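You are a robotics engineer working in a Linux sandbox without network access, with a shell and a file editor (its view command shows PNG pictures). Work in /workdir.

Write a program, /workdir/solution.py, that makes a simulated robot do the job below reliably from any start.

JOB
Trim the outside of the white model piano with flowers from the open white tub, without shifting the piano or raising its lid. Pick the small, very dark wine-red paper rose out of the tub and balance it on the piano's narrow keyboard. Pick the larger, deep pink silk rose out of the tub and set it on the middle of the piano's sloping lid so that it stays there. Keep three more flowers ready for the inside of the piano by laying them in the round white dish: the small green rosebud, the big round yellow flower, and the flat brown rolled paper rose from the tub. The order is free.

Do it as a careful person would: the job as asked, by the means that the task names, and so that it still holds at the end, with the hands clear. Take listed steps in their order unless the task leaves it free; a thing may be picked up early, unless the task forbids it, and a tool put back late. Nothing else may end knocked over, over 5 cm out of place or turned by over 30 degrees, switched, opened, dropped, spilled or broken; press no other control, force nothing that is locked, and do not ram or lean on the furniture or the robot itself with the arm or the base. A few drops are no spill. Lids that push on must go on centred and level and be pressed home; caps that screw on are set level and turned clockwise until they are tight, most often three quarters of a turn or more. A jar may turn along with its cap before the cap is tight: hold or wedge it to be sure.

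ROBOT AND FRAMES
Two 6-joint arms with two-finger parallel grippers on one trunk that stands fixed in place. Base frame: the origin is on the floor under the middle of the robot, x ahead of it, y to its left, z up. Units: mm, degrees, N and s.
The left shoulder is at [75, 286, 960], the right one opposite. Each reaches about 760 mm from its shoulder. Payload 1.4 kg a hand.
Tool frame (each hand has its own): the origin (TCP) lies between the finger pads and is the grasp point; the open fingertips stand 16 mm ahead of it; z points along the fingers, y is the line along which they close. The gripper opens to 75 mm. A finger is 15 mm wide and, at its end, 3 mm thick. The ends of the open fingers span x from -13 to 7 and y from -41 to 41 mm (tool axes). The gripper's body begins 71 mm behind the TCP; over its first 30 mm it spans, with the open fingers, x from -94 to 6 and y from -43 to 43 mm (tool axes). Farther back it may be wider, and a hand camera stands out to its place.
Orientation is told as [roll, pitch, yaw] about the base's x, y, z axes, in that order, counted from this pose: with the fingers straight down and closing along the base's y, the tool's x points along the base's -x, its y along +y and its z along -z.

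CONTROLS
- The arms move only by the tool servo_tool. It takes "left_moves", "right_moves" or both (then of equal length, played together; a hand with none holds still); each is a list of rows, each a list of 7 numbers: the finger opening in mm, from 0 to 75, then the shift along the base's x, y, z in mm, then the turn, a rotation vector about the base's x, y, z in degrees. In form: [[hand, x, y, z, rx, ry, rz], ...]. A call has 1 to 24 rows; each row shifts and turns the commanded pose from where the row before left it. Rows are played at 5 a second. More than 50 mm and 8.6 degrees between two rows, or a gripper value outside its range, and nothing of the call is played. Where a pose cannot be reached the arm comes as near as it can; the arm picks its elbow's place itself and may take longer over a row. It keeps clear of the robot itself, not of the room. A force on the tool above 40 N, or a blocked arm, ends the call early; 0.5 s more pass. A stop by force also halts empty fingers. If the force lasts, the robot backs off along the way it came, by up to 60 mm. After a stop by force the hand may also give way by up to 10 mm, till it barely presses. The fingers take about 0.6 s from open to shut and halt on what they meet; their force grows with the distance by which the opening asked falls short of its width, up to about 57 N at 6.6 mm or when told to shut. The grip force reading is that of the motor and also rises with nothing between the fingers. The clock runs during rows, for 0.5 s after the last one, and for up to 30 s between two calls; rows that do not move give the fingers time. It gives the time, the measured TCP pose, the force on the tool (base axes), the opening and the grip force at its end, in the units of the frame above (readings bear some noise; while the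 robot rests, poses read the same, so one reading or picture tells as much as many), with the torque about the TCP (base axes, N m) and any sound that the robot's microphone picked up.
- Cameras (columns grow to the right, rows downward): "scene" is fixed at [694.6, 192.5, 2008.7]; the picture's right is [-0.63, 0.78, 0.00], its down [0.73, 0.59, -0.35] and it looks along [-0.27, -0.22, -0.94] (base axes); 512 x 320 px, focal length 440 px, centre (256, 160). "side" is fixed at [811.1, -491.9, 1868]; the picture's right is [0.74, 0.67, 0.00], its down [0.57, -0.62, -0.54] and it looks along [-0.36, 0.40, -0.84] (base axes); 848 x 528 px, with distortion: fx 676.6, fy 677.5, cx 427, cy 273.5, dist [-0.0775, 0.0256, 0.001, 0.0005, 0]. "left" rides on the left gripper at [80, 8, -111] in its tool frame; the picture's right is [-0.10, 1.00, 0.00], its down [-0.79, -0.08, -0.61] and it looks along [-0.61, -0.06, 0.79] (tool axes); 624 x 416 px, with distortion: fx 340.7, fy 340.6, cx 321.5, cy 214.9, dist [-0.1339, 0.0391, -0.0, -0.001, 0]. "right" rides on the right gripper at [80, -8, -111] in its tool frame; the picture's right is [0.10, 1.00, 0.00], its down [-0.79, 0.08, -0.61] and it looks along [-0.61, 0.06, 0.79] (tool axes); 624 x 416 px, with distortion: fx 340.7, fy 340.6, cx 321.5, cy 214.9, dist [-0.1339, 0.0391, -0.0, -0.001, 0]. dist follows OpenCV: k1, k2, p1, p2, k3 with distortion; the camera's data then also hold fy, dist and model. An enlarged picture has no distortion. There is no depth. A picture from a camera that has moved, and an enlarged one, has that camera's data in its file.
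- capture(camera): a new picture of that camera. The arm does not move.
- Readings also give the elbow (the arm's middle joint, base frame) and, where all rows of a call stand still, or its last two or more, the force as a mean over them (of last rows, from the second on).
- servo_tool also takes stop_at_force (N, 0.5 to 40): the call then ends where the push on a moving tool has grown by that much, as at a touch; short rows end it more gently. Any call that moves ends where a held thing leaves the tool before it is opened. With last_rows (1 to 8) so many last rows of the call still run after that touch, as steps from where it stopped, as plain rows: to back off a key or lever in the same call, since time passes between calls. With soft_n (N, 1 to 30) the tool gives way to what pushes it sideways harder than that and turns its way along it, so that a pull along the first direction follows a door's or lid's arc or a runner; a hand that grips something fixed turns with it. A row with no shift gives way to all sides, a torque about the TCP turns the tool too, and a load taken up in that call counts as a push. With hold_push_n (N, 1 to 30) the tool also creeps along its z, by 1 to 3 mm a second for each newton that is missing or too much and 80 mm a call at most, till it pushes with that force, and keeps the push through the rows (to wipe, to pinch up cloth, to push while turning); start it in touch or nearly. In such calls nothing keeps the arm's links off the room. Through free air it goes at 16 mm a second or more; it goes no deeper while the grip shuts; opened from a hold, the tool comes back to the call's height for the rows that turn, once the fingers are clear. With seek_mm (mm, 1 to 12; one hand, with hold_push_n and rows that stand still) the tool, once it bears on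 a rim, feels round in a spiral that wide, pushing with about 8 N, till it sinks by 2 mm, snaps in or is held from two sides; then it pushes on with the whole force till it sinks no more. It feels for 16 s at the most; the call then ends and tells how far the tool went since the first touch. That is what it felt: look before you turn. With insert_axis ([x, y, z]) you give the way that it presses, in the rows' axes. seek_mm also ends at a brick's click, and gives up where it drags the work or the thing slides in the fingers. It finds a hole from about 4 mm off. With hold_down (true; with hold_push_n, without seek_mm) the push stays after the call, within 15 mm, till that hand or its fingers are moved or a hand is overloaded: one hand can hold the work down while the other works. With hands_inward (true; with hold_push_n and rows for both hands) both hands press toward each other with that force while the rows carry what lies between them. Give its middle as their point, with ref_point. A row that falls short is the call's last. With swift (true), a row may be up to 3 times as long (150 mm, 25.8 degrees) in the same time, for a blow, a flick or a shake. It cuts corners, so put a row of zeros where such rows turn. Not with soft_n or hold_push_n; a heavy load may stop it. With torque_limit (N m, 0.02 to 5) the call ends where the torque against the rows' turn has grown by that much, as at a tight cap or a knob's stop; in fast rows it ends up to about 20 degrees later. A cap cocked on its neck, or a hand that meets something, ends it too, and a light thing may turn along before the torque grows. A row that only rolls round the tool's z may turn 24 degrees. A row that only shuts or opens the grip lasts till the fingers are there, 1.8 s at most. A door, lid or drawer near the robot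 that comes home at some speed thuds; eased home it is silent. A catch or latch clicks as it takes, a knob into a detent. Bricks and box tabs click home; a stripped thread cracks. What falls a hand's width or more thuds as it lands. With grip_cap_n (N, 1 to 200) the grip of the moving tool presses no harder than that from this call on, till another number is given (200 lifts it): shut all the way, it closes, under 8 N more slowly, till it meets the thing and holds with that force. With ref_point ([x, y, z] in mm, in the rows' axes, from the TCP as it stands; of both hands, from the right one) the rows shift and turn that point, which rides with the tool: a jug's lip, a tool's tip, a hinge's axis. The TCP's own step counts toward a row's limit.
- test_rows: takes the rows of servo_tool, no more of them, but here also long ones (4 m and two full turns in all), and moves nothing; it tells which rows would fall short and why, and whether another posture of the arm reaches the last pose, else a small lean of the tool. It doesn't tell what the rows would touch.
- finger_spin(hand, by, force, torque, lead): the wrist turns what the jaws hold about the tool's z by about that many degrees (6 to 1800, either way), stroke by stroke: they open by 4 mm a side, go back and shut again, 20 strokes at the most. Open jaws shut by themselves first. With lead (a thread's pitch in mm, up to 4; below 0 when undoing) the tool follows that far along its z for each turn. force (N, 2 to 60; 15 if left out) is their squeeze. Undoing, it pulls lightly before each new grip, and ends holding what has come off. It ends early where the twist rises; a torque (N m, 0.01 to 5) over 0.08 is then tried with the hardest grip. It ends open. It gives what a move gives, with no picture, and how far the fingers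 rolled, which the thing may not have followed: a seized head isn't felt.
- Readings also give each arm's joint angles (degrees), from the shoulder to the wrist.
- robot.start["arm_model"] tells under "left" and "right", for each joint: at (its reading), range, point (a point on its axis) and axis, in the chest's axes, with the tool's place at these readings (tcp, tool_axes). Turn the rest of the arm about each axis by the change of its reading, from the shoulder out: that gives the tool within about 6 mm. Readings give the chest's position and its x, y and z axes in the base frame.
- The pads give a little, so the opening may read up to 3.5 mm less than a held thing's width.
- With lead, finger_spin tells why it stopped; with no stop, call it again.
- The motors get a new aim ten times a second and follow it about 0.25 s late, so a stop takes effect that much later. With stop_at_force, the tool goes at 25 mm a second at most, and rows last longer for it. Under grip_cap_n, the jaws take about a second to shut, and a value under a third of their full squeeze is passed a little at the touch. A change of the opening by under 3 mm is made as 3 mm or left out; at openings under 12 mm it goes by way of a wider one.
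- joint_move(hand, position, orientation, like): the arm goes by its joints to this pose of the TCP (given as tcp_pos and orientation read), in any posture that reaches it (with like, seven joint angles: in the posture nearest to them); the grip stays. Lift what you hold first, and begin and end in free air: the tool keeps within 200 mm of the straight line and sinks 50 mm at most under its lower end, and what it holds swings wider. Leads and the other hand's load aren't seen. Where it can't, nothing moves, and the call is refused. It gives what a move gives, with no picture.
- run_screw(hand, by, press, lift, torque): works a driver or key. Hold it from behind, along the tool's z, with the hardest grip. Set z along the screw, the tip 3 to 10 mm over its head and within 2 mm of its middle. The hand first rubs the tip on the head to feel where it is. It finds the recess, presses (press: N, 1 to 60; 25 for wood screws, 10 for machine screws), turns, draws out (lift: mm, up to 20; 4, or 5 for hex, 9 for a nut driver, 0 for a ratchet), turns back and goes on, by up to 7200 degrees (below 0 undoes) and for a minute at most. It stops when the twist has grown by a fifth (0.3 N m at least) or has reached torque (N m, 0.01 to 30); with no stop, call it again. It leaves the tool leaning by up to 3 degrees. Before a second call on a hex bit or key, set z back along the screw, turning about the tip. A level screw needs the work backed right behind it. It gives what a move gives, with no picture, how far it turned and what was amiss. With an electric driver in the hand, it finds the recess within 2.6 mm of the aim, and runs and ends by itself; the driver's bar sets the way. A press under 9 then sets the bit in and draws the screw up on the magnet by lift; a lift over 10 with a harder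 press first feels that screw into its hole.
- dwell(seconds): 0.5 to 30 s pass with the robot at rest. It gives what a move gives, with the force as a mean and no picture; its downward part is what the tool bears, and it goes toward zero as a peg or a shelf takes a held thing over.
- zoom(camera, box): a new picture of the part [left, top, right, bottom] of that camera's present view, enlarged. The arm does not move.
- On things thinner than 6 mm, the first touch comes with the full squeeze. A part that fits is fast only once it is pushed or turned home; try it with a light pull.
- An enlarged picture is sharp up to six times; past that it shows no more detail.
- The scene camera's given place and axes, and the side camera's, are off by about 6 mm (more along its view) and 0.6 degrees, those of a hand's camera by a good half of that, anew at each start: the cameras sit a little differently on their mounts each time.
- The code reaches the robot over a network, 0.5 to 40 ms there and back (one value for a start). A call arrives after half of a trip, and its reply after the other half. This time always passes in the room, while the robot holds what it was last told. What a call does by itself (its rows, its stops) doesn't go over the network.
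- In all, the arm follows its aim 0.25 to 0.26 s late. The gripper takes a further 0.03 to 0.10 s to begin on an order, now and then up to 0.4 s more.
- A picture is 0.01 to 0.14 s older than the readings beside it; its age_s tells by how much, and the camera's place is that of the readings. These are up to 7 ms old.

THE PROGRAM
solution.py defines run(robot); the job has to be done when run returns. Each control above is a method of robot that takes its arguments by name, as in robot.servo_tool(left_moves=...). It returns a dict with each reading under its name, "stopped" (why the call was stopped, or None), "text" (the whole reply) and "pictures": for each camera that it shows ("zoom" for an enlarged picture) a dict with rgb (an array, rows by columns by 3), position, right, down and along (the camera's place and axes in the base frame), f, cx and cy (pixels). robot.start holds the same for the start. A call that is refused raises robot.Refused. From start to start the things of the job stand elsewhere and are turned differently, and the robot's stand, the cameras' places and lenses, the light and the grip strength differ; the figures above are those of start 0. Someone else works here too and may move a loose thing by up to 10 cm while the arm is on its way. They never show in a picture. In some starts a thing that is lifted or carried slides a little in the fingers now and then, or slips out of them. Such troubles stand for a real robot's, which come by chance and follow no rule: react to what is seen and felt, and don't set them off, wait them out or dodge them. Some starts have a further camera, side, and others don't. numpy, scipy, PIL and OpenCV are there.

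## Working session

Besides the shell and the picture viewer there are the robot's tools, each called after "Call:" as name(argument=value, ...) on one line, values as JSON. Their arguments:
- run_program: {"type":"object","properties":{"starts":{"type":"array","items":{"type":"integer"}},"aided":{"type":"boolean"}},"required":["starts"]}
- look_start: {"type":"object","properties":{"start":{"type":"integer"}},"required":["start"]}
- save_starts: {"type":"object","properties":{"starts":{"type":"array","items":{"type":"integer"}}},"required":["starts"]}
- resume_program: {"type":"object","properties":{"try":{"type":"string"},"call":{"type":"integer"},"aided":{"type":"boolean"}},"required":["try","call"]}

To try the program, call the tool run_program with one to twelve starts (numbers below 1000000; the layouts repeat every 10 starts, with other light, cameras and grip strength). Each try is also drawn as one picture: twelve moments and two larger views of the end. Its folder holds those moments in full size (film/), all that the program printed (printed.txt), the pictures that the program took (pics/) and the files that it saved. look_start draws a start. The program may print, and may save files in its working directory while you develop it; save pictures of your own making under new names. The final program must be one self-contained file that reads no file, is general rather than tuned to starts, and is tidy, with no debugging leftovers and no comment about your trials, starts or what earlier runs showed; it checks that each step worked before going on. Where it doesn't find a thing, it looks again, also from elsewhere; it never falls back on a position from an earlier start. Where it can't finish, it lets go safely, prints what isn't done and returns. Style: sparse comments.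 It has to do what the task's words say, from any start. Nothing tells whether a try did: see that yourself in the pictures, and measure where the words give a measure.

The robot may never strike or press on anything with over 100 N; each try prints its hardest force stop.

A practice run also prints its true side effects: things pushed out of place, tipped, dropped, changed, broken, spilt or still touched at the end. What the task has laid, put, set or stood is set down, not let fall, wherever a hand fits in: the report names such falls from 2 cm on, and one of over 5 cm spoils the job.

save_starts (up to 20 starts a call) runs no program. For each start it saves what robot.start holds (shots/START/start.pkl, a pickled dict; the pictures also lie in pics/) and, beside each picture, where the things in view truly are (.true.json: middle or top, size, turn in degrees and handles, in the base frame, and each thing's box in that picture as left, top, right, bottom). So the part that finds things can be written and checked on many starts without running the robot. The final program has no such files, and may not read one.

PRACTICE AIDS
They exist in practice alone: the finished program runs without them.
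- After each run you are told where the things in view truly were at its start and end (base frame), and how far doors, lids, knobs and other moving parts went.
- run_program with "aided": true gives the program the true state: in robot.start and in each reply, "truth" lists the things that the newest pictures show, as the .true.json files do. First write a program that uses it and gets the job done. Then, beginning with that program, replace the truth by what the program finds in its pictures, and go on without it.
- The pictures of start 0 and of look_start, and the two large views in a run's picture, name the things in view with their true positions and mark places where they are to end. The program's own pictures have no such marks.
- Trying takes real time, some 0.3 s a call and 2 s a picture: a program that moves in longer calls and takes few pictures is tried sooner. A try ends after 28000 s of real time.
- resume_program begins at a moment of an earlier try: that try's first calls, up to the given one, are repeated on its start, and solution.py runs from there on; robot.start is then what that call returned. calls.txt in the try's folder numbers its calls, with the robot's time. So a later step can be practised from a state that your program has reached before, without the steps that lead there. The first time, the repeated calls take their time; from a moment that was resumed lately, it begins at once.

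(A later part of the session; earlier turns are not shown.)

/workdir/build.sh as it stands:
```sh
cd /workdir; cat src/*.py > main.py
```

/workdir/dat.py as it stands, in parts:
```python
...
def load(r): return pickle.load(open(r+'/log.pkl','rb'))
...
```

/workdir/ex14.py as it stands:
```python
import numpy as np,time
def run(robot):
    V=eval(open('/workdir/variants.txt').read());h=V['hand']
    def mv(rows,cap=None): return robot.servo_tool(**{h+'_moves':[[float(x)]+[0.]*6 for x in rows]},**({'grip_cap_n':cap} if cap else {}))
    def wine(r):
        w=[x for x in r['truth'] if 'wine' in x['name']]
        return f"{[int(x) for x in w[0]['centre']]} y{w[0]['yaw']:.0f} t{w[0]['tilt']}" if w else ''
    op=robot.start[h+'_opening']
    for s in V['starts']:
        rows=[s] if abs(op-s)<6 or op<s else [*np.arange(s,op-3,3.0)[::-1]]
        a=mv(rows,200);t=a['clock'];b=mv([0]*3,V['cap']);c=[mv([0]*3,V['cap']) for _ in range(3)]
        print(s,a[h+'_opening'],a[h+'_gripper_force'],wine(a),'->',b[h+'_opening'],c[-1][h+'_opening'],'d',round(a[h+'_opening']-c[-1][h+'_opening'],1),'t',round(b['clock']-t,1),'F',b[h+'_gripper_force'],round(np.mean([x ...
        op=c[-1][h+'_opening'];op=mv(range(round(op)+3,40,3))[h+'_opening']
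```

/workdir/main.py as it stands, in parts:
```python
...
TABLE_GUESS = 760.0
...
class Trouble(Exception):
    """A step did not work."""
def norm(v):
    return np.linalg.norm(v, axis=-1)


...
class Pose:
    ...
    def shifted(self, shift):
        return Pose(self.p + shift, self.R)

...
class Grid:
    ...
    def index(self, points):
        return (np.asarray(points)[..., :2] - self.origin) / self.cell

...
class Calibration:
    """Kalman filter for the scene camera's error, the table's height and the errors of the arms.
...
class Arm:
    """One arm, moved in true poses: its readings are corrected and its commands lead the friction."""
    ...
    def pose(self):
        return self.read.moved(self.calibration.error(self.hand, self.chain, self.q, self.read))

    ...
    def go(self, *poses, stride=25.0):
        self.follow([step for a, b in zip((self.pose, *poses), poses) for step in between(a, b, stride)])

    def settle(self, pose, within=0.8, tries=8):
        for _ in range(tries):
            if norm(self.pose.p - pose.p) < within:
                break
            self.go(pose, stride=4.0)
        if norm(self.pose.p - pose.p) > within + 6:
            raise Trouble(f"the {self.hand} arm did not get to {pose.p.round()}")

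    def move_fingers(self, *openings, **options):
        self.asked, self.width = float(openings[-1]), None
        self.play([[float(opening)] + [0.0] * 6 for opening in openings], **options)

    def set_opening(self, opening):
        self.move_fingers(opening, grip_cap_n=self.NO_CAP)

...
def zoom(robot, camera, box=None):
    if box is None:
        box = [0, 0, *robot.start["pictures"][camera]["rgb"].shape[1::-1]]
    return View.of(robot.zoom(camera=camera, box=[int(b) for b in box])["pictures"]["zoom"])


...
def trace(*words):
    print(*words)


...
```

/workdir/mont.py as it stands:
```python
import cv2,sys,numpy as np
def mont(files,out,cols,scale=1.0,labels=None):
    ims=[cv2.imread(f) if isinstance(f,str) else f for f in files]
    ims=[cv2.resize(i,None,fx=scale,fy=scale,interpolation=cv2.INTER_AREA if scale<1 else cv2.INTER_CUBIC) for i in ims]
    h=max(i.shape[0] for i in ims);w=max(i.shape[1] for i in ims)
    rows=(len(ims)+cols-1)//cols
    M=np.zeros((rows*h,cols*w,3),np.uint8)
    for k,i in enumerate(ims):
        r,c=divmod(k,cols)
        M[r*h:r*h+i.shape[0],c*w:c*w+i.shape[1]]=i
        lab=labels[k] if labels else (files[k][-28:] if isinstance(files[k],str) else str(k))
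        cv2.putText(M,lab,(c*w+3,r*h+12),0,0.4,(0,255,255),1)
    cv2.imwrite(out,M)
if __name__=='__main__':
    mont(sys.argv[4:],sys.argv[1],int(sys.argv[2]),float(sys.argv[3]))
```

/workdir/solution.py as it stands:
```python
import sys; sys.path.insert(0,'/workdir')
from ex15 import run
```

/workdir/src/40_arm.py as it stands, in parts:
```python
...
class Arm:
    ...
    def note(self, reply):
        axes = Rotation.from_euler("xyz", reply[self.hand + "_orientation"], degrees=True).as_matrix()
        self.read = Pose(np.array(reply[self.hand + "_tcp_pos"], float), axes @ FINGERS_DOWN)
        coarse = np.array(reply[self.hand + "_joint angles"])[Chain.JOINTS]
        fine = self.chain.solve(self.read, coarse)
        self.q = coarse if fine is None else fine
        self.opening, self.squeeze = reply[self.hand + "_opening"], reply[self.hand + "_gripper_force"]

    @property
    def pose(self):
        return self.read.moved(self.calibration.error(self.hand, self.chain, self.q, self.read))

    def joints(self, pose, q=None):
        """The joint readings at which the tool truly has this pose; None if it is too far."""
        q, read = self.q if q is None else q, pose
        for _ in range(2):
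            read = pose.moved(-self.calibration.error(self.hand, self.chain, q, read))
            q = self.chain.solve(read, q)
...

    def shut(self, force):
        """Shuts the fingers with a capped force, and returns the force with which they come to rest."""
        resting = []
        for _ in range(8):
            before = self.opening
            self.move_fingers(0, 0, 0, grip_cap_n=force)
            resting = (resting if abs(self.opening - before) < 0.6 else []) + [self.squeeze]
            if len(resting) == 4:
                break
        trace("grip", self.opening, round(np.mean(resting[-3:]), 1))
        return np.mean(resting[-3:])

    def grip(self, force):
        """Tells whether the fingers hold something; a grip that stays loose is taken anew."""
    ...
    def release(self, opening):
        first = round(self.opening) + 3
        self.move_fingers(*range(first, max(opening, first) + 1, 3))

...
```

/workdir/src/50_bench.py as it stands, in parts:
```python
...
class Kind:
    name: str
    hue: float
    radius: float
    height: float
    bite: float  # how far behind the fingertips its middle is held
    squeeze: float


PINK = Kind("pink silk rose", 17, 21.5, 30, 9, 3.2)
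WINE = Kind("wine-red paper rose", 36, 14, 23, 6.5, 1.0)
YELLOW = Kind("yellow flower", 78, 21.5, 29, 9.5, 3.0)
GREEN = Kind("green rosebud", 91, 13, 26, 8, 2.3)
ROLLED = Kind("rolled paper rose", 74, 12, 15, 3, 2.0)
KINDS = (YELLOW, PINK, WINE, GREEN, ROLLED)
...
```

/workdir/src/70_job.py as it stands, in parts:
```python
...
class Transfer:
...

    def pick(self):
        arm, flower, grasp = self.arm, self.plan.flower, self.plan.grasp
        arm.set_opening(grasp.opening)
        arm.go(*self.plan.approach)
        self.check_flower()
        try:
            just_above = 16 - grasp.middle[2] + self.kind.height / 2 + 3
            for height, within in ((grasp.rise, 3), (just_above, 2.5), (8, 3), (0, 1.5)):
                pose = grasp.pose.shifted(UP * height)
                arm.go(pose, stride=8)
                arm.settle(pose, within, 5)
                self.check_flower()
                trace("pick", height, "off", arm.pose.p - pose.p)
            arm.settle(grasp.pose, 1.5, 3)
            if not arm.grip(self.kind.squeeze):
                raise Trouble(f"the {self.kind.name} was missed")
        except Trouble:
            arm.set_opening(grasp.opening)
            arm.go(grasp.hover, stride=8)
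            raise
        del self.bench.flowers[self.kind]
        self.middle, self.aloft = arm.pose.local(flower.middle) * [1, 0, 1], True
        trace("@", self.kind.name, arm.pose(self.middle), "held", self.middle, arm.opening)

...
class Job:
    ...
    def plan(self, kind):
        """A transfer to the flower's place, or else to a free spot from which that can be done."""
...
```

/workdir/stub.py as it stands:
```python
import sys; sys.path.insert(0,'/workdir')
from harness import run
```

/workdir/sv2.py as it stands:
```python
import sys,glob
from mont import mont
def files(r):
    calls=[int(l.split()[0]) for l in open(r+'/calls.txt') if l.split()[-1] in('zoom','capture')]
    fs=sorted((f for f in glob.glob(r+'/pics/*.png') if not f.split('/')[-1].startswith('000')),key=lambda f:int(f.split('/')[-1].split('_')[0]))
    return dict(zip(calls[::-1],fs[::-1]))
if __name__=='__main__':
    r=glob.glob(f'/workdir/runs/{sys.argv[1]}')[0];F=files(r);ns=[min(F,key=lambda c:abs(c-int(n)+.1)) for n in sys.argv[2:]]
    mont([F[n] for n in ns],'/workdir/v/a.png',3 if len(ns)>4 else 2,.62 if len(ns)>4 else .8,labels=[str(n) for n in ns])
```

Call:
resume_program(try="081_start31", call=208, aided=true)

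```text
start 31: the program ran to its end; ended at 283 s after 4 calls; force stops 0; side effects: none; picture: runs/102_start31/film.png
truly, at the start (base frame, mm): wine-red paper rose middle [534.0, -74.0, 775.0], turned -90.0 degrees; piano keyboard top [433.0, 47.0, 821.0], turned -60.0 degrees; pink silk rose middle [460.0, -100.0, 778.0], turned -90.0 degrees; piano lid top top [542.0, 135.0, 873.0], turned -60.0 degrees; green rosebud middle [316.0, -2.0, 773.0], turned 45.0 degrees; trinket dish middle [280.0, -111.0, 772.0], turned -118.0 degrees; yellow ranunculus middle [304.0, 116.0, 775.0], turned 32.0 degrees; rolled paper rose middle [534.0, -127.0, 771.0], turned -90.0 degrees; tall support block middle [470.0, 68.0, 853.0], turned -60.0 degrees; piano lid middle [514.0, 113.0, 873.0], turned to 11.9 degrees (shut 12.0, open 96.0); model piano middle [520.0, 100.0, 808.0], turned -60.0 degrees; black tub lid middle [330.0, 260.0, 762.0], turned -90.0 degrees; flower tub middle [480.0, -100.0, 789.0], turned -90.0 degrees; tall support block middle [575.0, 129.0, 853.0], turned -60.0 degrees; glass mixing mat middle [563.0, 318.0, 762.0], turned -90.0 degrees
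truly, at the end (base frame, mm): wine-red paper rose middle [526.0, -77.0, 775.0], turned -83.0 degrees; piano keyboard top [433.0, 47.0, 821.0], turned -60.0 degrees; pink silk rose middle [534.0, 132.0, 887.0], turned -63.0 degrees; piano lid top top [542.0, 135.0, 873.0], turned -60.0 degrees; green rosebud middle [257.0, -105.0, 781.0], turned -20.0 degrees; trinket dish middle [280.0, -111.0, 772.0], turned -118.0 degrees; yellow ranunculus middle [292.0, -99.0, 783.0], turned 11.0 degrees; rolled paper rose middle [279.0, -131.0, 776.0], turned -92.0 degrees; flower tub middle [480.0, -100.0, 789.0], turned -90.0 degrees; tall support block middle [470.0, 68.0, 853.0], turned -60.0 degrees; model piano middle [520.0, 100.0, 808.0], turned -60.0 degrees; piano lid middle [514.0, 113.0, 873.0], turned to 11.9 degrees (shut 12.0, open 96.0); tall support block middle [575.0, 129.0, 853.0], turned -60.0 degrees; large wooden heart middle [709.0, 90.0, 761.0], turned -85.0 degrees; art brush middle [770.0, -56.0, 765.0], turned 0.0 degrees; art brush middle [770.0, -28.0, 765.0], turned 0.0 degrees
truly, parts that move: piano lid turns from 12 (shut) to 96 (open) degrees: 11.9 at the start, 11.9 to 11.9 on the way, 11.9 at the end
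25.8 0.9 [529.5, -76.3, 788.4]
25.8 1.0 [529.5, -76.3, 788.3]
9.1 0.2 [524.4, -78.5, 825.7] stopped in row 6 (right hand): the held thing left the tool; the commanded pose is now the measured one
```

```bash
cd /workdir && cat > ex15.py <<'E'
import numpy as np,time
from main import *
import main
np.set_printoptions(suppress=True,precision=1)
def run(robot):
    V=eval(open('/workdir/variants.txt').read());h=V['hand']
    s0=dict(pickle.load(open('/workdir/shots/0/start.pkl','rb')))
    st=dict(robot.start);st.setdefault('arm_model',s0['arm_model']);st['pictures']=s0['pictures']
    class R:
        start=st
        def __getattr__(s,n): return getattr(robot,n)
    cal=Calibration(TABLE_GUESS);arm=Arm(R(),h,cal);arm.other=arm;arm.asked=arm.opening
    def say(t):
        r=robot.dwell(seconds=0.5);w=[x for x in r['truth'] if 'wine' in x['name']]
        print(t,r[h+'_opening'],r[h+'_gripper_force'],r[h+'_tcp_pos'],w and (w[0]['centre'],w[0]['tilt']))
    for k,*a in V['steps']:
        if k=='go':
            p=arm.pose.shifted(np.array(a[0],float));arm.go(p,stride=8)
            if norm(a[0])<15: arm.settle(p,0.6,5)
        if k=='open': arm.set_opening(a[0])
        if k=='shut': arm.move_fingers(*[a[0]]*3,grip_cap_n=a[1]);arm.move_fingers(*[a[0]]*3)
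        if k=='pic': robot.zoom(camera=h,box=[230,150,410,330]);continue
        say(k)
import pickle
E
ls shots | head -3; echo "dict(hand='right',steps=[('open',42),('shut',24,2.0),('go',[0,0,60]),('pic',)])" > variants.txt
```

```text
0
1
10
```

Call:
resume_program(try="090_start117", call=221, aided=true)

```text
start 117: the program ran to its end; ended at 304 s after 8 calls; force stops 0; side effects: spare flower is still touched; picture: runs/103_start117/film.png
truly, at the start (base frame, mm): wine-red paper rose middle [584.0, -24.0, 775.0], turned -90.0 degrees; piano keyboard top [483.0, 97.0, 821.0], turned -60.0 degrees; pink silk rose middle [510.0, -50.0, 778.0], turned -90.0 degrees; piano lid top top [592.0, 185.0, 873.0], turned -60.0 degrees; green rosebud middle [394.0, 92.0, 773.0], turned -12.0 degrees; trinket dish middle [337.0, -88.0, 772.0], turned 72.0 degrees; yellow ranunculus middle [334.0, 27.0, 775.0], turned -157.0 degrees; rolled paper rose middle [584.0, -77.0, 771.0], turned -90.0 degrees; tall support block middle [520.0, 118.0, 853.0], turned -60.0 degrees; piano lid middle [564.0, 163.0, 873.0], turned to 11.9 degrees (shut 12.0, open 96.0); model piano middle [570.0, 150.0, 808.0], turned -60.0 degrees; black tub lid middle [380.0, 310.0, 762.0], turned -90.0 degrees; flower tub middle [530.0, -50.0, 789.0], turned -90.0 degrees; tall support block middle [625.0, 179.0, 853.0], turned -60.0 degrees
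truly, at the end (base frame, mm): wine-red paper rose middle [583.0, -25.0, 831.0], turned -90.0 degrees; piano keyboard top [483.0, 97.0, 821.0], turned -60.0 degrees; pink silk rose middle [585.0, 183.0, 887.0], turned -63.0 degrees; piano lid top top [592.0, 185.0, 873.0], turned -60.0 degrees; green rosebud middle [315.0, -85.0, 781.0], turned -94.0 degrees; trinket dish middle [337.0, -88.0, 772.0], turned 72.0 degrees; yellow ranunculus middle [345.0, -70.0, 784.0], turned 159.0 degrees; rolled paper rose middle [331.0, -111.0, 776.0], turned -8.0 degrees; flower tub middle [530.0, -52.0, 789.0], turned -91.0 degrees; tall support block middle [520.0, 118.0, 853.0], turned -60.0 degrees; model piano middle [570.0, 150.0, 808.0], turned -60.0 degrees; piano lid middle [564.0, 163.0, 873.0], turned to 11.9 degrees (shut 12.0, open 96.0); tall support block middle [625.0, 179.0, 853.0], turned -60.0 degrees; art brush middle [820.0, -6.0, 765.0], turned 0.0 degrees; large wooden heart middle [759.0, 140.0, 761.0], turned -85.0 degrees; art brush middle [820.0, 22.0, 765.0], turned 0.0 degrees
truly, parts that move: piano lid turns from 12 (shut) to 96 (open) degrees: 11.9 at the start, 11.9 to 11.9 on the way, 11.9 at the end
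open 42.7 0.1 [582.8, -28.0, 781.7] []
shut 23.1 2.1 [581.8, -28.0, 780.7] []
go 23.1 2.2 [581.2, -28.8, 837.4] []
```

```bash
cd /workdir && python - <<'E'
import glob,cv2,json,numpy as np
from sv2 import files
from PIL import Image
ims=[]
f=sorted(glob.glob('runs/103_start117/pics/*zoom.png'))[-1]
ims.append(('117 replay',cv2.resize(cv2.imread(f),(400,400))))
for r in sorted(glob.glob('runs/089_start*')):
    T=open(r+'/trace.txt').read().split('\n')
    ns=[int(l.split()[0]) for l in T if '@ wine' in l and 'sure' in l]
    F=files(r);n=min(F,key=lambda c:abs(c-ns[0]))
    im=cv2.imread(F[n])[150:330,230:410]
    ims.append((r[5:],cv2.resize(im,(400,400),interpolation=cv2.INTER_CUBIC)))
out=np.zeros((1200,1200,3),np.uint8)
for i,(t,im) in enumerate(ims[:9]):
    im=(255*(im/255.)**0.6).astype(np.uint8);cv2.putText(im,t,(3,15),0,.5,(0,255,255));out[i//3*400:i//3*400+400,i%3*400:i%3*400+400]=im
cv2.imwrite('v/a.png',out)
E
```

```text
(no output)
```

View /workdir/v/a.png

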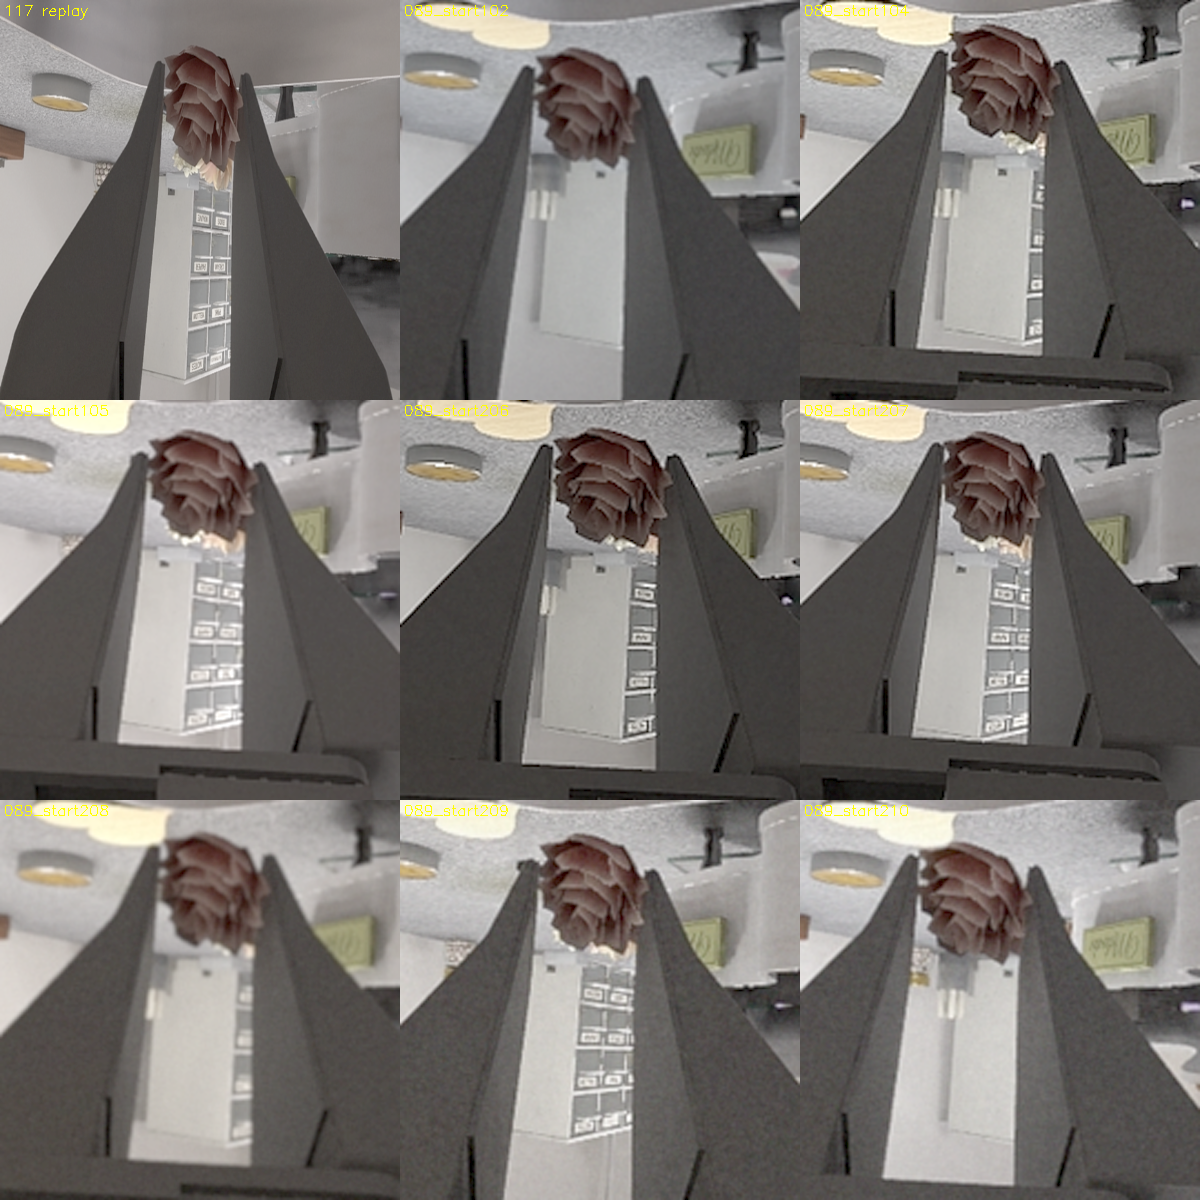

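```bash
cd /workdir && echo "import sys; sys.path.insert(0,'/workdir')
from ex14 import run" > solution.py
echo "dict(hand='right',cap=1.0,starts=[31]*8)" > variants.txt
```

```text
(no output)
```

Call:
resume_program(try="090_start117", call=221, aided=true)

```text
start 117: the program ran to its end; ended at 357 s after 48 calls; force stops 0; side effects: tub is still touched; picture: runs/104_start117/film.png
truly, at the start (base frame, mm): wine-red paper rose middle [584.0, -24.0, 775.0], turned -90.0 degrees; piano keyboard top [483.0, 97.0, 821.0], turned -60.0 degrees; pink silk rose middle [510.0, -50.0, 778.0], turned -90.0 degrees; piano lid top top [592.0, 185.0, 873.0], turned -60.0 degrees; green rosebud middle [394.0, 92.0, 773.0], turned -12.0 degrees; trinket dish middle [337.0, -88.0, 772.0], turned 72.0 degrees; yellow ranunculus middle [334.0, 27.0, 775.0], turned -157.0 degrees; rolled paper rose middle [584.0, -77.0, 771.0], turned -90.0 degrees; tall support block middle [520.0, 118.0, 853.0], turned -60.0 degrees; piano lid middle [564.0, 163.0, 873.0], turned to 11.9 degrees (shut 12.0, open 96.0); model piano middle [570.0, 150.0, 808.0], turned -60.0 degrees; black tub lid middle [380.0, 310.0, 762.0], turned -90.0 degrees; flower tub middle [530.0, -50.0, 789.0], turned -90.0 degrees; tall support block middle [625.0, 179.0, 853.0], turned -60.0 degrees
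truly, at the end (base frame, mm): piano keyboard top [483.0, 97.0, 821.0], turned -60.0 degrees; pink silk rose middle [585.0, 183.0, 887.0], turned -63.0 degrees; piano lid top top [592.0, 185.0, 873.0], turned -60.0 degrees; green rosebud middle [315.0, -85.0, 781.0], turned -94.0 degrees; trinket dish middle [337.0, -88.0, 772.0], turned 72.0 degrees; yellow ranunculus middle [345.0, -70.0, 784.0], turned 159.0 degrees; rolled paper rose middle [331.0, -111.0, 776.0], turned -8.0 degrees; flower tub middle [531.0, -51.0, 789.0], turned -91.0 degrees; model piano middle [570.0, 150.0, 808.0], turned -60.0 degrees; piano lid middle [564.0, 163.0, 873.0], turned to 11.9 degrees (shut 12.0, open 96.0); tall support block middle [625.0, 179.0, 853.0], turned -60.0 degrees; art brush middle [820.0, -6.0, 765.0], turned 0.0 degrees; large wooden heart middle [759.0, 140.0, 761.0], turned -85.0 degrees; art brush middle [820.0, 22.0, 765.0], turned 0.0 degrees; art brush middle [820.0, 50.0, 765.0], turned 0.0 degrees; sponge middle [850.0, -85.0, 776.0]
truly, parts that move: piano lid turns from 12 (shut) to 96 (open) degrees: 11.9 at the start, 11.9 to 11.9 on the way, 11.9 at the end
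31 30.4 0.0  -> 22.8 22.8 d 7.6 t 1.9 F 3.3 3.1   
31 31.1 0.0  -> 22.4 22.4 d 8.7 t 1.9 F 2.8 3.1   
31 30.8 0.0  -> 22.8 23.1 d 7.7 t 1.8 F 2.7 2.4   
31 31.1 0.0  -> 23.4 23.4 d 7.7 t 1.8 F 2.3 2.4   
31 30.8 0.1  -> 25.9 25.5 d 5.3 t 1.8 F 2.6 1.0   
31 31.5 0.1  -> 22.8 22.8 d 8.7 t 1.9 F 4.1 2.3   
31 30.8 0.1  -> 25.9 26.2 d 4.6 t 2.1 F 0.8 1.1   
31 31.1 0.0  -> 20.6 19.9 d 11.2 t 1.9 F 6.6 5.0
```

Call:
resume_program(try="081_start30", call=237, aided=true)

```text
start 30: the program ran to its end; ended at 357 s after 48 calls; force stops 0; side effects: none; picture: runs/105_start30/film.png
truly, at the start (base frame, mm): wine-red paper rose middle [584.0, -74.0, 775.0], turned -90.0 degrees; piano keyboard top [483.0, 47.0, 821.0], turned -60.0 degrees; pink silk rose middle [510.0, -100.0, 778.0], turned -90.0 degrees; piano lid top top [591.0, 135.0, 873.0], turned -60.0 degrees; green rosebud middle [377.0, 18.0, 773.0], turned -36.0 degrees; trinket dish middle [329.0, -153.0, 772.0], turned -173.0 degrees; yellow ranunculus middle [309.0, 85.0, 775.0], turned -179.0 degrees; rolled paper rose middle [584.0, -127.0, 771.0], turned -90.0 degrees; tall support block middle [520.0, 68.0, 853.0], turned -60.0 degrees; black tub lid middle [380.0, 260.0, 762.0], turned -90.0 degrees; piano lid middle [564.0, 113.0, 873.0], turned to 11.9 degrees (shut 12.0, open 96.0); model piano middle [570.0, 100.0, 808.0], turned -60.0 degrees; flower tub middle [530.0, -100.0, 789.0], turned -90.0 degrees; tall support block middle [625.0, 129.0, 853.0], turned -60.0 degrees
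truly, at the end (base frame, mm): piano keyboard top [483.0, 47.0, 821.0], turned -60.0 degrees; pink silk rose middle [582.0, 135.0, 887.0], turned -108.0 degrees; piano lid top top [591.0, 135.0, 873.0], turned -60.0 degrees; green rosebud middle [310.0, -143.0, 781.0], turned -93.0 degrees; trinket dish middle [329.0, -153.0, 772.0], turned -173.0 degrees; yellow ranunculus middle [346.0, -147.0, 783.0], turned -164.0 degrees; rolled paper rose middle [322.0, -177.0, 776.0], turned 17.0 degrees; flower tub middle [531.0, -100.0, 789.0], turned -90.0 degrees; model piano middle [570.0, 100.0, 808.0], turned -60.0 degrees; piano lid middle [564.0, 113.0, 873.0], turned to 11.9 degrees (shut 12.0, open 96.0); tall support block middle [625.0, 129.0, 853.0], turned -60.0 degrees; large wooden heart middle [759.0, 90.0, 761.0], turned -85.0 degrees; art brush middle [820.0, -56.0, 765.0], turned 0.0 degrees; art brush middle [820.0, -28.0, 765.0], turned 0.0 degrees; art brush middle [820.0, 0.0, 765.0], turned 0.0 degrees; sponge middle [850.0, -135.0, 776.0]
truly, parts that move: piano lid turns from 12 (shut) to 96 (open) degrees: 11.9 at the start, 11.9 to 11.9 on the way, 11.9 at the end
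31 30.8 0.0  -> 25.1 25.1 d 5.7 t 1.5 F 0.8 0.8   
31 30.8 0.1  -> 24.2 24.4 d 6.4 t 1.3 F 2.2 1.2   
31 31.3 0.0  -> 23.7 23.7 d 7.6 t 1.3 F 1.4 2.2   
31 31.1 0.1  -> 24.4 24.4 d 6.7 t 1.3 F 1.7 1.9   
31 31.3 0.0  -> 24.6 24.6 d 6.7 t 1.3 F 0.7 1.2   
31 30.6 0.1  -> 21.9 21.9 d 8.7 t 1.8 F 2.8 3.2   
31 31.5 0.1  -> 23.7 23.7 d 7.8 t 1.4 F 1.8 2.0   
31 31.1 0.1  -> 21.6 20.0 d 11.1 t 1.8 F 13.8 5.5
```

Call:
resume_program(try="081_start31", call=208, aided=true)

```text
start 31: the program ran to its end; ended at 340 s after 48 calls; force stops 0; side effects: tub is still touched; picture: runs/106_start31/film.png
truly, at the start (base frame, mm): wine-red paper rose middle [534.0, -74.0, 775.0], turned -90.0 degrees; piano keyboard top [433.0, 47.0, 821.0], turned -60.0 degrees; pink silk rose middle [460.0, -100.0, 778.0], turned -90.0 degrees; piano lid top top [542.0, 135.0, 873.0], turned -60.0 degrees; green rosebud middle [316.0, -2.0, 773.0], turned 45.0 degrees; trinket dish middle [280.0, -111.0, 772.0], turned -118.0 degrees; yellow ranunculus middle [304.0, 116.0, 775.0], turned 32.0 degrees; rolled paper rose middle [534.0, -127.0, 771.0], turned -90.0 degrees; tall support block middle [470.0, 68.0, 853.0], turned -60.0 degrees; piano lid middle [514.0, 113.0, 873.0], turned to 11.9 degrees (shut 12.0, open 96.0); model piano middle [520.0, 100.0, 808.0], turned -60.0 degrees; black tub lid middle [330.0, 260.0, 762.0], turned -90.0 degrees; flower tub middle [480.0, -100.0, 789.0], turned -90.0 degrees; tall support block middle [575.0, 129.0, 853.0], turned -60.0 degrees; glass mixing mat middle [563.0, 318.0, 762.0], turned -90.0 degrees
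truly, at the end (base frame, mm): wine-red paper rose middle [536.0, -71.0, 775.0], turned -90.0 degrees; piano keyboard top [433.0, 47.0, 821.0], turned -60.0 degrees; pink silk rose middle [534.0, 132.0, 887.0], turned -63.0 degrees; piano lid top top [542.0, 135.0, 873.0], turned -60.0 degrees; green rosebud middle [257.0, -105.0, 781.0], turned -20.0 degrees; trinket dish middle [280.0, -111.0, 772.0], turned -118.0 degrees; yellow ranunculus middle [292.0, -99.0, 783.0], turned 11.0 degrees; rolled paper rose middle [279.0, -131.0, 776.0], turned -92.0 degrees; flower tub middle [480.0, -99.0, 789.0], turned -90.0 degrees; model piano middle [520.0, 100.0, 808.0], turned -60.0 degrees; piano lid middle [514.0, 113.0, 873.0], turned to 11.9 degrees (shut 12.0, open 96.0); tall support block middle [575.0, 129.0, 853.0], turned -60.0 degrees; large wooden heart middle [709.0, 90.0, 761.0], turned -85.0 degrees; art brush middle [770.0, -56.0, 765.0], turned 0.0 degrees; art brush middle [770.0, -28.0, 765.0], turned 0.0 degrees; art brush middle [770.0, 0.0, 765.0], turned 0.0 degrees
truly, parts that move: piano lid turns from 12 (shut) to 96 (open) degrees: 11.9 at the start, 11.9 to 11.9 on the way, 11.9 at the end
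31 30.6 0.0 [535, -75, 775] y-92 t0 -> 23.4 23.2 d 7.4 t 1.9 F 3.2 2.8 [536, -75, 775] y-91 t2  
31 31.4 0.0 [536, -75, 775] y-91 t0 -> 23.9 23.9 d 7.5 t 1.8 F 2.8 2.0 [536, -75, 775] y-91 t1  
31 30.8 0.1 [536, -74, 775] y-92 t0 -> 22.8 22.4 d 8.4 t 1.8 F 5.0 3.5 [536, -74, 775] y-91 t2  
31 30.6 0.1 [536, -73, 775] y-92 t0 -> 26.8 26.8 d 3.8 t 1.1 F 0.8 0.8 [536, -73, 775] y-91 t1  
31 30.8 0.2 [536, -73, 775] y-92 t0 -> 23.6 23.4 d 7.4 t 1.8 F 3.4 2.5 [536, -73, 775] y-91 t2  
31 31.4 0.1 [536, -72, 775] y-91 t0 -> 26.8 26.8 d 4.6 t 1.9 F 0.7 0.7 [536, -72, 775] y-91 t0  
31 30.8 0.1 [536, -72, 775] y-91 t0 -> 23.0 23.2 d 7.6 t 1.8 F 2.8 2.7 [537, -72, 775] y-92 t1  
31 30.8 0.2 [536, -72, 775] y-92 t0 -> 22.0 20.9 d 9.9 t 1.9 F 9.4 4.4 [537, -72, 775] y-90 t6
```

```bash
cd /workdir && cat > ex16.py <<'E'
import numpy as np,time
def run(robot):
    V=eval(open('/workdir/variants.txt').read());h=V['hand']
    def mv(rows,cap=None): return robot.servo_tool(**{h+'_moves':[[float(x)]+[0.]*6 for x in rows]},**({'grip_cap_n':cap} if cap else {}))
    def wine(r):
        w=[x for x in r['truth'] if 'wine' in x['name']]
        return f"t{w[0]['tilt']}" if w else ''
    def s(r): return f"{r[h+'_opening']}:{r[h+'_gripper_force']}{'!' if r['stopped'] else ''}"
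    for st in V['starts']:
        a=mv([st],200);b=[mv([V['floor']]*3,V['cap']) for _ in range(3)];c=[]
        if b[-1][h+'_opening']>V['floor']+0.7: c=[mv([0]*3,V['cap']) for _ in range(3)]
        print(a[h+'_opening'],*map(s,b),wine(b[-1]),'|',*map(s,c),wine((b+c)[-1]))
        op=(b+c)[-1][h+'_opening'];mv(range(round(op)+3,36,3))
E
echo "import sys; sys.path.insert(0,'/workdir')
from ex16 import run" > solution.py
echo "dict(hand='right',cap=1.0,floor=21,starts=[43,42,44,41,43,42,44,41,43,42])" > variants.txt
```

```text
(no output)
```

Call:
resume_program(try="090_start117", call=221, aided=true)

```text
start 117: the program ran to its end; ended at 387 s after 74 calls; force stops 0; side effects: none; picture: runs/107_start117/film.png
truly, at the start (base frame, mm): wine-red paper rose middle [584.0, -24.0, 775.0], turned -90.0 degrees; piano keyboard top [483.0, 97.0, 821.0], turned -60.0 degrees; pink silk rose middle [510.0, -50.0, 778.0], turned -90.0 degrees; piano lid top top [592.0, 185.0, 873.0], turned -60.0 degrees; green rosebud middle [394.0, 92.0, 773.0], turned -12.0 degrees; trinket dish middle [337.0, -88.0, 772.0], turned 72.0 degrees; yellow ranunculus middle [334.0, 27.0, 775.0], turned -157.0 degrees; rolled paper rose middle [584.0, -77.0, 771.0], turned -90.0 degrees; tall support block middle [520.0, 118.0, 853.0], turned -60.0 degrees; piano lid middle [564.0, 163.0, 873.0], turned to 11.9 degrees (shut 12.0, open 96.0); model piano middle [570.0, 150.0, 808.0], turned -60.0 degrees; black tub lid middle [380.0, 310.0, 762.0], turned -90.0 degrees; flower tub middle [530.0, -50.0, 789.0], turned -90.0 degrees; tall support block middle [625.0, 179.0, 853.0], turned -60.0 degrees
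truly, at the end (base frame, mm): piano keyboard top [483.0, 97.0, 821.0], turned -60.0 degrees; pink silk rose middle [585.0, 183.0, 887.0], turned -63.0 degrees; piano lid top top [592.0, 185.0, 873.0], turned -60.0 degrees; green rosebud middle [315.0, -85.0, 781.0], turned -94.0 degrees; trinket dish middle [337.0, -88.0, 772.0], turned 72.0 degrees; yellow ranunculus middle [345.0, -70.0, 784.0], turned 159.0 degrees; rolled paper rose middle [331.0, -111.0, 776.0], turned -8.0 degrees; flower tub middle [530.0, -51.0, 789.0], turned -90.0 degrees; model piano middle [570.0, 150.0, 808.0], turned -60.0 degrees; piano lid middle [564.0, 163.0, 873.0], turned to 11.9 degrees (shut 12.0, open 96.0); tall support block middle [625.0, 179.0, 853.0], turned -60.0 degrees; art brush middle [820.0, -6.0, 765.0], turned 0.0 degrees; large wooden heart middle [759.0, 140.0, 761.0], turned -85.0 degrees; art brush middle [820.0, 22.0, 765.0], turned 0.0 degrees; art brush middle [820.0, 50.0, 765.0], turned 0.0 degrees; sponge middle [850.0, -85.0, 776.0]
truly, parts that move: piano lid turns from 12 (shut) to 96 (open) degrees: 11.9 at the start, 11.9 to 11.9 on the way, 11.9 at the end
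42.7 26.6:0.8 26.6:0.7 26.6:0.7  | 26.6:0.7 26.6:0.5 26.6:0.5 
41.6 24.8:1.5 24.8:1.4 24.8:1.5  | 24.8:0.8 24.8:1.5 24.8:1.3 
43.8 24.1:1.8 24.1:1.7 24.1:1.6  | 24.1:1.3 24.1:1.5 24.1:1.7 
40.9 24.1:2.0 24.1:1.4 24.1:1.6  | 24.1:2.2 24.1:1.8 24.1:1.5 
43.4 27.3:0.7 19.9:4.4! 19.9:4.5  | 
42.0 27.3:0.3 27.3:0.9 27.3:0.8  | 27.3:1.0 27.3:0.7 27.3:0.7 
44.1 21.0:4.8 20.6:3.4! 20.6:4.1  | 
40.6 22.8:1.7 22.8:1.9 22.8:2.3  | 22.8:2.0 22.8:1.8 22.8:2.1 
43.4 24.8:0.8 24.8:1.3 24.8:2.3  | 24.8:1.9 24.8:1.5 24.8:1.6 
41.6 24.8:1.6 24.8:1.0 24.8:1.0  | 24.8:1.4 24.8:1.9 24.8:1.6
```

Call:
resume_program(try="081_start31", call=208, aided=true)

```text
start 31: the program ran to its end; ended at 375 s after 77 calls; force stops 0; side effects: none; picture: runs/108_start31/film.png
truly, at the start (base frame, mm): wine-red paper rose middle [534.0, -74.0, 775.0], turned -90.0 degrees; piano keyboard top [433.0, 47.0, 821.0], turned -60.0 degrees; pink silk rose middle [460.0, -100.0, 778.0], turned -90.0 degrees; piano lid top top [542.0, 135.0, 873.0], turned -60.0 degrees; green rosebud middle [316.0, -2.0, 773.0], turned 45.0 degrees; trinket dish middle [280.0, -111.0, 772.0], turned -118.0 degrees; yellow ranunculus middle [304.0, 116.0, 775.0], turned 32.0 degrees; rolled paper rose middle [534.0, -127.0, 771.0], turned -90.0 degrees; tall support block middle [470.0, 68.0, 853.0], turned -60.0 degrees; piano lid middle [514.0, 113.0, 873.0], turned to 11.9 degrees (shut 12.0, open 96.0); model piano middle [520.0, 100.0, 808.0], turned -60.0 degrees; black tub lid middle [330.0, 260.0, 762.0], turned -90.0 degrees; flower tub middle [480.0, -100.0, 789.0], turned -90.0 degrees; tall support block middle [575.0, 129.0, 853.0], turned -60.0 degrees; glass mixing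 mat middle [563.0, 318.0, 762.0], turned -90.0 degrees
truly, at the end (base frame, mm): wine-red paper rose middle [537.0, -71.0, 775.0], turned -92.0 degrees; piano keyboard top [433.0, 47.0, 821.0], turned -60.0 degrees; pink silk rose middle [534.0, 132.0, 887.0], turned -63.0 degrees; piano lid top top [542.0, 135.0, 873.0], turned -60.0 degrees; green rosebud middle [257.0, -105.0, 781.0], turned -20.0 degrees; trinket dish middle [280.0, -111.0, 772.0], turned -118.0 degrees; yellow ranunculus middle [292.0, -99.0, 783.0], turned 11.0 degrees; rolled paper rose middle [279.0, -131.0, 776.0], turned -92.0 degrees; flower tub middle [480.0, -99.0, 789.0], turned -90.0 degrees; model piano middle [520.0, 100.0, 808.0], turned -60.0 degrees; piano lid middle [514.0, 113.0, 873.0], turned to 11.9 degrees (shut 12.0, open 96.0); tall support block middle [575.0, 129.0, 853.0], turned -60.0 degrees; large wooden heart middle [709.0, 90.0, 761.0], turned -85.0 degrees; art brush middle [770.0, -56.0, 765.0], turned 0.0 degrees; art brush middle [770.0, -28.0, 765.0], turned 0.0 degrees; art brush middle [770.0, 0.0, 765.0], turned 0.0 degrees
truly, parts that move: piano lid turns from 12 (shut) to 96 (open) degrees: 11.9 at the start, 11.9 to 11.9 on the way, 11.9 at the end
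44.5 25.8:1.3 25.8:0.7 25.8:1.1 t2 | 25.8:1.0 25.8:0.7 25.8:0.7 t2
41.8 26.0:1.0 26.0:1.2 26.0:0.5 t1 | 26.0:0.4 26.0:0.5 26.0:0.6 t1
43.9 22.6:14.4 20.7:5.4! 20.7:5.3 t2 | t2
40.9 24.3:2.1 24.3:1.7 24.3:1.5 t0 | 24.3:1.5 24.3:1.7 24.3:1.4 t0
43.3 23.0:2.6 23.0:2.7 23.0:3.2 t1 | 23.0:2.8 23.0:2.9 23.0:2.0 t1
41.8 23.2:2.6 23.2:2.1 23.2:2.3 t2 | 23.2:2.1 23.2:2.3 23.2:2.4 t2
44.1 26.0:1.0 26.0:0.9 26.0:1.0 t1 | 26.0:0.6 26.0:0.5 26.0:0.6 t1
41.4 25.6:0.9 25.6:0.9 25.6:0.4 t1 | 25.6:1.0 25.6:1.5 25.6:1.0 t1
42.8 22.2:2.2 22.2:2.6 22.2:2.2 t5 | 22.2:2.7 22.2:2.2 22.2:2.0 t5
41.4 25.8:0.8 25.8:1.4 25.8:0.8 t0 | 25.8:1.0 25.8:1.4 25.8:0.9 t0
```

```bash
cd /workdir && python - <<'E'
import glob,collections
D=collections.defaultdict(list)
for r in sorted(glob.glob('runs/08[1-9]*'))+sorted(glob.glob('runs/077*')):
    try:T=open(r+'/trace.txt').read().split('\n')
    except: continue
    k=None;seen=set()
    for l in T:
        w=l.split()
        if len(w)<3: continue
        if w[1]=='PLAN': k=w[2]+('*' if w[2] in seen else '');seen.add(w[2])
        if w[1]=='grip' and k: D[k].append((float(w[2]),float(w[3])))
for k,v in sorted(D.items()): print(k,' '.join(f'{a}:{b}' for a,b in sorted(v)))
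E
```

```text
green 19.4:3.5 19.5:3.5 19.6:3.4 20.6:2.9 20.9:4.6 21.4:3.9 21.5:2.5 21.8:3.2 22.1:2.9 22.7:1.0 22.9:3.2 23.0:1.8 23.1:3.4 23.2:3.4 23.4:2.4 23.6:1.1 23.8:1.2 23.8:1.8 23.8:2.2 25.3:1.9 25.7:1.1
green* 20.5:2.4 25.1:1.2 27.4:1.3
pink 0.0:33.3 33.3:2.5 33.3:3.1 34.2:2.6 34.4:2.9 35.5:2.1 35.6:1.9 35.6:2.1 35.6:3.4 35.7:2.0 35.7:2.7 36.6:2.3 36.8:2.0 37.2:2.3 37.8:1.7 37.9:2.8 38.0:2.4 38.8:1.6 39.5:1.5 40.3:1.8
pink* 33.4:2.1 35.3:2.3 35.9:2.9 36.5:2.0 36.7:2.2
rolled 22.4:2.0 23.0:5.8 23.0:6.2 23.0:6.2 23.2:5.6 23.2:5.7 23.2:5.9 23.2:6.3 23.3:5.6 23.4:5.6 23.4:6.3 23.4:7.3 23.5:2.6 23.6:3.0 23.6:5.7 23.6:6.2 23.8:3.2 23.8:3.6 23.8:4.0 23.8:4.1 24.2:1.2 24.2:1.3
rolled* 15.6:4.3
wine-red 21.8:3.0 22.0:2.3 22.1:1.7 22.1:2.8 22.1:3.2 22.2:2.4 22.3:2.1 22.4:1.9 23.2:1.3 23.8:1.8 24.1:0.8 24.1:1.9 24.2:1.6 24.2:2.0 24.4:1.2 24.6:1.6 24.8:0.4 25.7:0.7 25.8:1.0 25.9:0.5 26.0:0.9 26.1:1.0 26.2:0.4
wine-red* 19.4:3.4 20.6:1.9 21.4:1.5 22.0:3.1 23.2:1.5 24.2:0.5 24.2:0.9
yellow 28.0:5.7 29.8:4.3 30.0:4.9 30.4:4.3 30.4:4.8 30.6:3.4 30.8:3.1 31.0:3.6 31.4:2.8 32.5:4.0 32.9:2.0 32.9:3.0 33.9:2.9 34.0:2.3 34.0:3.0 34.4:2.1 34.6:2.4 35.3:1.2 35.5:2.0 36.5:1.4 37.0:1.7 38.1:1.7
yellow* 35.7:1.9 36.0:2.2 36.5:0.8 37.6:1.0 39.1:1.0
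```

```bash
cd /workdir && python - <<'E'
p='src/40_arm.py'
s=open(p).read()
a=s.index('    def shut(self, force):'); b=s.index('    @property\n    def holding')
s=s[:a]+'''    def close(self, opening, force):
        """Closes the fingers with a capped force, and tells whether they come to rest firmly."""
        resting = []
        for _ in range(8):
            before = self.opening
            self.move_fingers(opening, opening, opening, grip_cap_n=force)
            resting = (resting if abs(self.opening - before) < 0.6 else []) + [self.squeeze]
            if len(resting) == 4:
                break
        trace("grip", self.opening, round(np.mean(resting[-3:]), 1))
        return np.mean(resting[-3:]) > self.FIRM

    def hold(self):
        """Told to shut, the fingers follow a thing that slides, and close if it is lost."""
        self.move_fingers(0, 0, 0)
        self.width = self.opening

'''+s[b:]
open(p,'w').write(s)

p='src/50_bench.py'
s=open(p).read()
s=s.replace('''    squeeze: float

''','''    squeeze: float
    narrowest: float  # how far the fingers may close on it

''')
s=s.replace('30, 9, 3.2)','30, 9, 3.2, 21)').replace('23, 6.5, 1.0)','23, 6.5, 1.0, 21)').replace('29, 9.5, 3.0)','29, 9.5, 3.0, 20)').replace('26, 8, 2.3)','26, 8, 2.3, 17)').replace('15, 3, 2.0)','15, 3, 2.0, 13)')
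open(p,'w').write(s)

p='src/70_job.py'
s=open(p).read()
s=s.replace('''            arm.settle(grasp.pose, 1.5, 3)
            if not arm.grip(self.kind.squeeze):
                raise Trouble(f"the {self.kind.name} was missed")
''','''            self.grip()
''')
s=s.replace('''    def pick(self):
''','''    def grip(self):
        """A grip that stays loose, or gets as narrow as the flower can bear, is taken anew."""
        arm, grasp, force, narrowest = self.arm, self.plan.grasp, self.kind.squeeze, self.kind.narrowest
        for tries_left in (4, 3, 2, 1, 0):
            arm.settle(grasp.pose, 1.5, 3)
            firm = arm.close(narrowest, force)
            if arm.opening < narrowest + 0.6:
                narrowest -= 0.8
            elif firm or not tries_left:
                return arm.hold()
            else:
                force *= 1.1
            arm.release(grasp.opening)
        raise Trouble(f"the {self.kind.name} was missed")

    def pick(self):
''')
open(p,'w').write(s)
E
grep -n "Kind(" src/*.py; sh build.sh; cp stub.py solution.py; cat inject.txt; cat tr.py
```

```text
src/50_bench.py:12:PINK = Kind("pink silk rose", 17, 21.5, 30, 9, 3.2, 21)
src/50_bench.py:13:WINE = Kind("wine-red paper rose", 36, 14, 23, 6.5, 1.0, 21)
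src/50_bench.py:14:YELLOW = Kind("yellow flower", 78, 21.5, 29, 9.5, 3.0, 20)
src/50_bench.py:15:GREEN = Kind("green rosebud", 91, 13, 26, 8, 2.3, 17)
src/50_bench.py:16:ROLLED = Kind("rolled paper rose", 74, 12, 15, 3, 2.0, 13)
{}
import sys,glob,re
r=sorted(glob.glob(f'/workdir/runs/{sys.argv[1]}*'),key=len)[0]
lo,hi=(int(sys.argv[2]),int(sys.argv[3])) if len(sys.argv)>3 else (0,99999)
out=[];g=[]
for l in open(r+'/trace.txt'):
    w=l.split()
    if not w or not w[0].isdigit(): out.append(l.rstrip());continue
    if not lo<=int(w[0])<=hi: continue
    if w[1]=='grip': out.append(f'{w[0]} GRIP {w[2]}:{w[3]}');continue
    if w[1]=='true' and g: g.append('('+w[2][0]+' '+' '.join(re.findall(r'-?\d+',l)[1:])+')');continue
    if g: out.append('  grip '+' '.join(g));g=[]
    if w[1]=='true':
        s='('+w[2]+' '+' '.join(re.findall(r'-?\d+',l)[1:])+')'
        if out and out[-1].startswith('  T'): out[-1]+=s
        else: out.append(f'  T{w[0]} '+s)
        continue
    out.append(re.sub(r'\s+',' ',l).replace('[ ','[').replace(' ]',']')[:150])
print('\n'.join(o if len(o)<420 else o[:200]+' ... '+o[-200:] for o in out))
```

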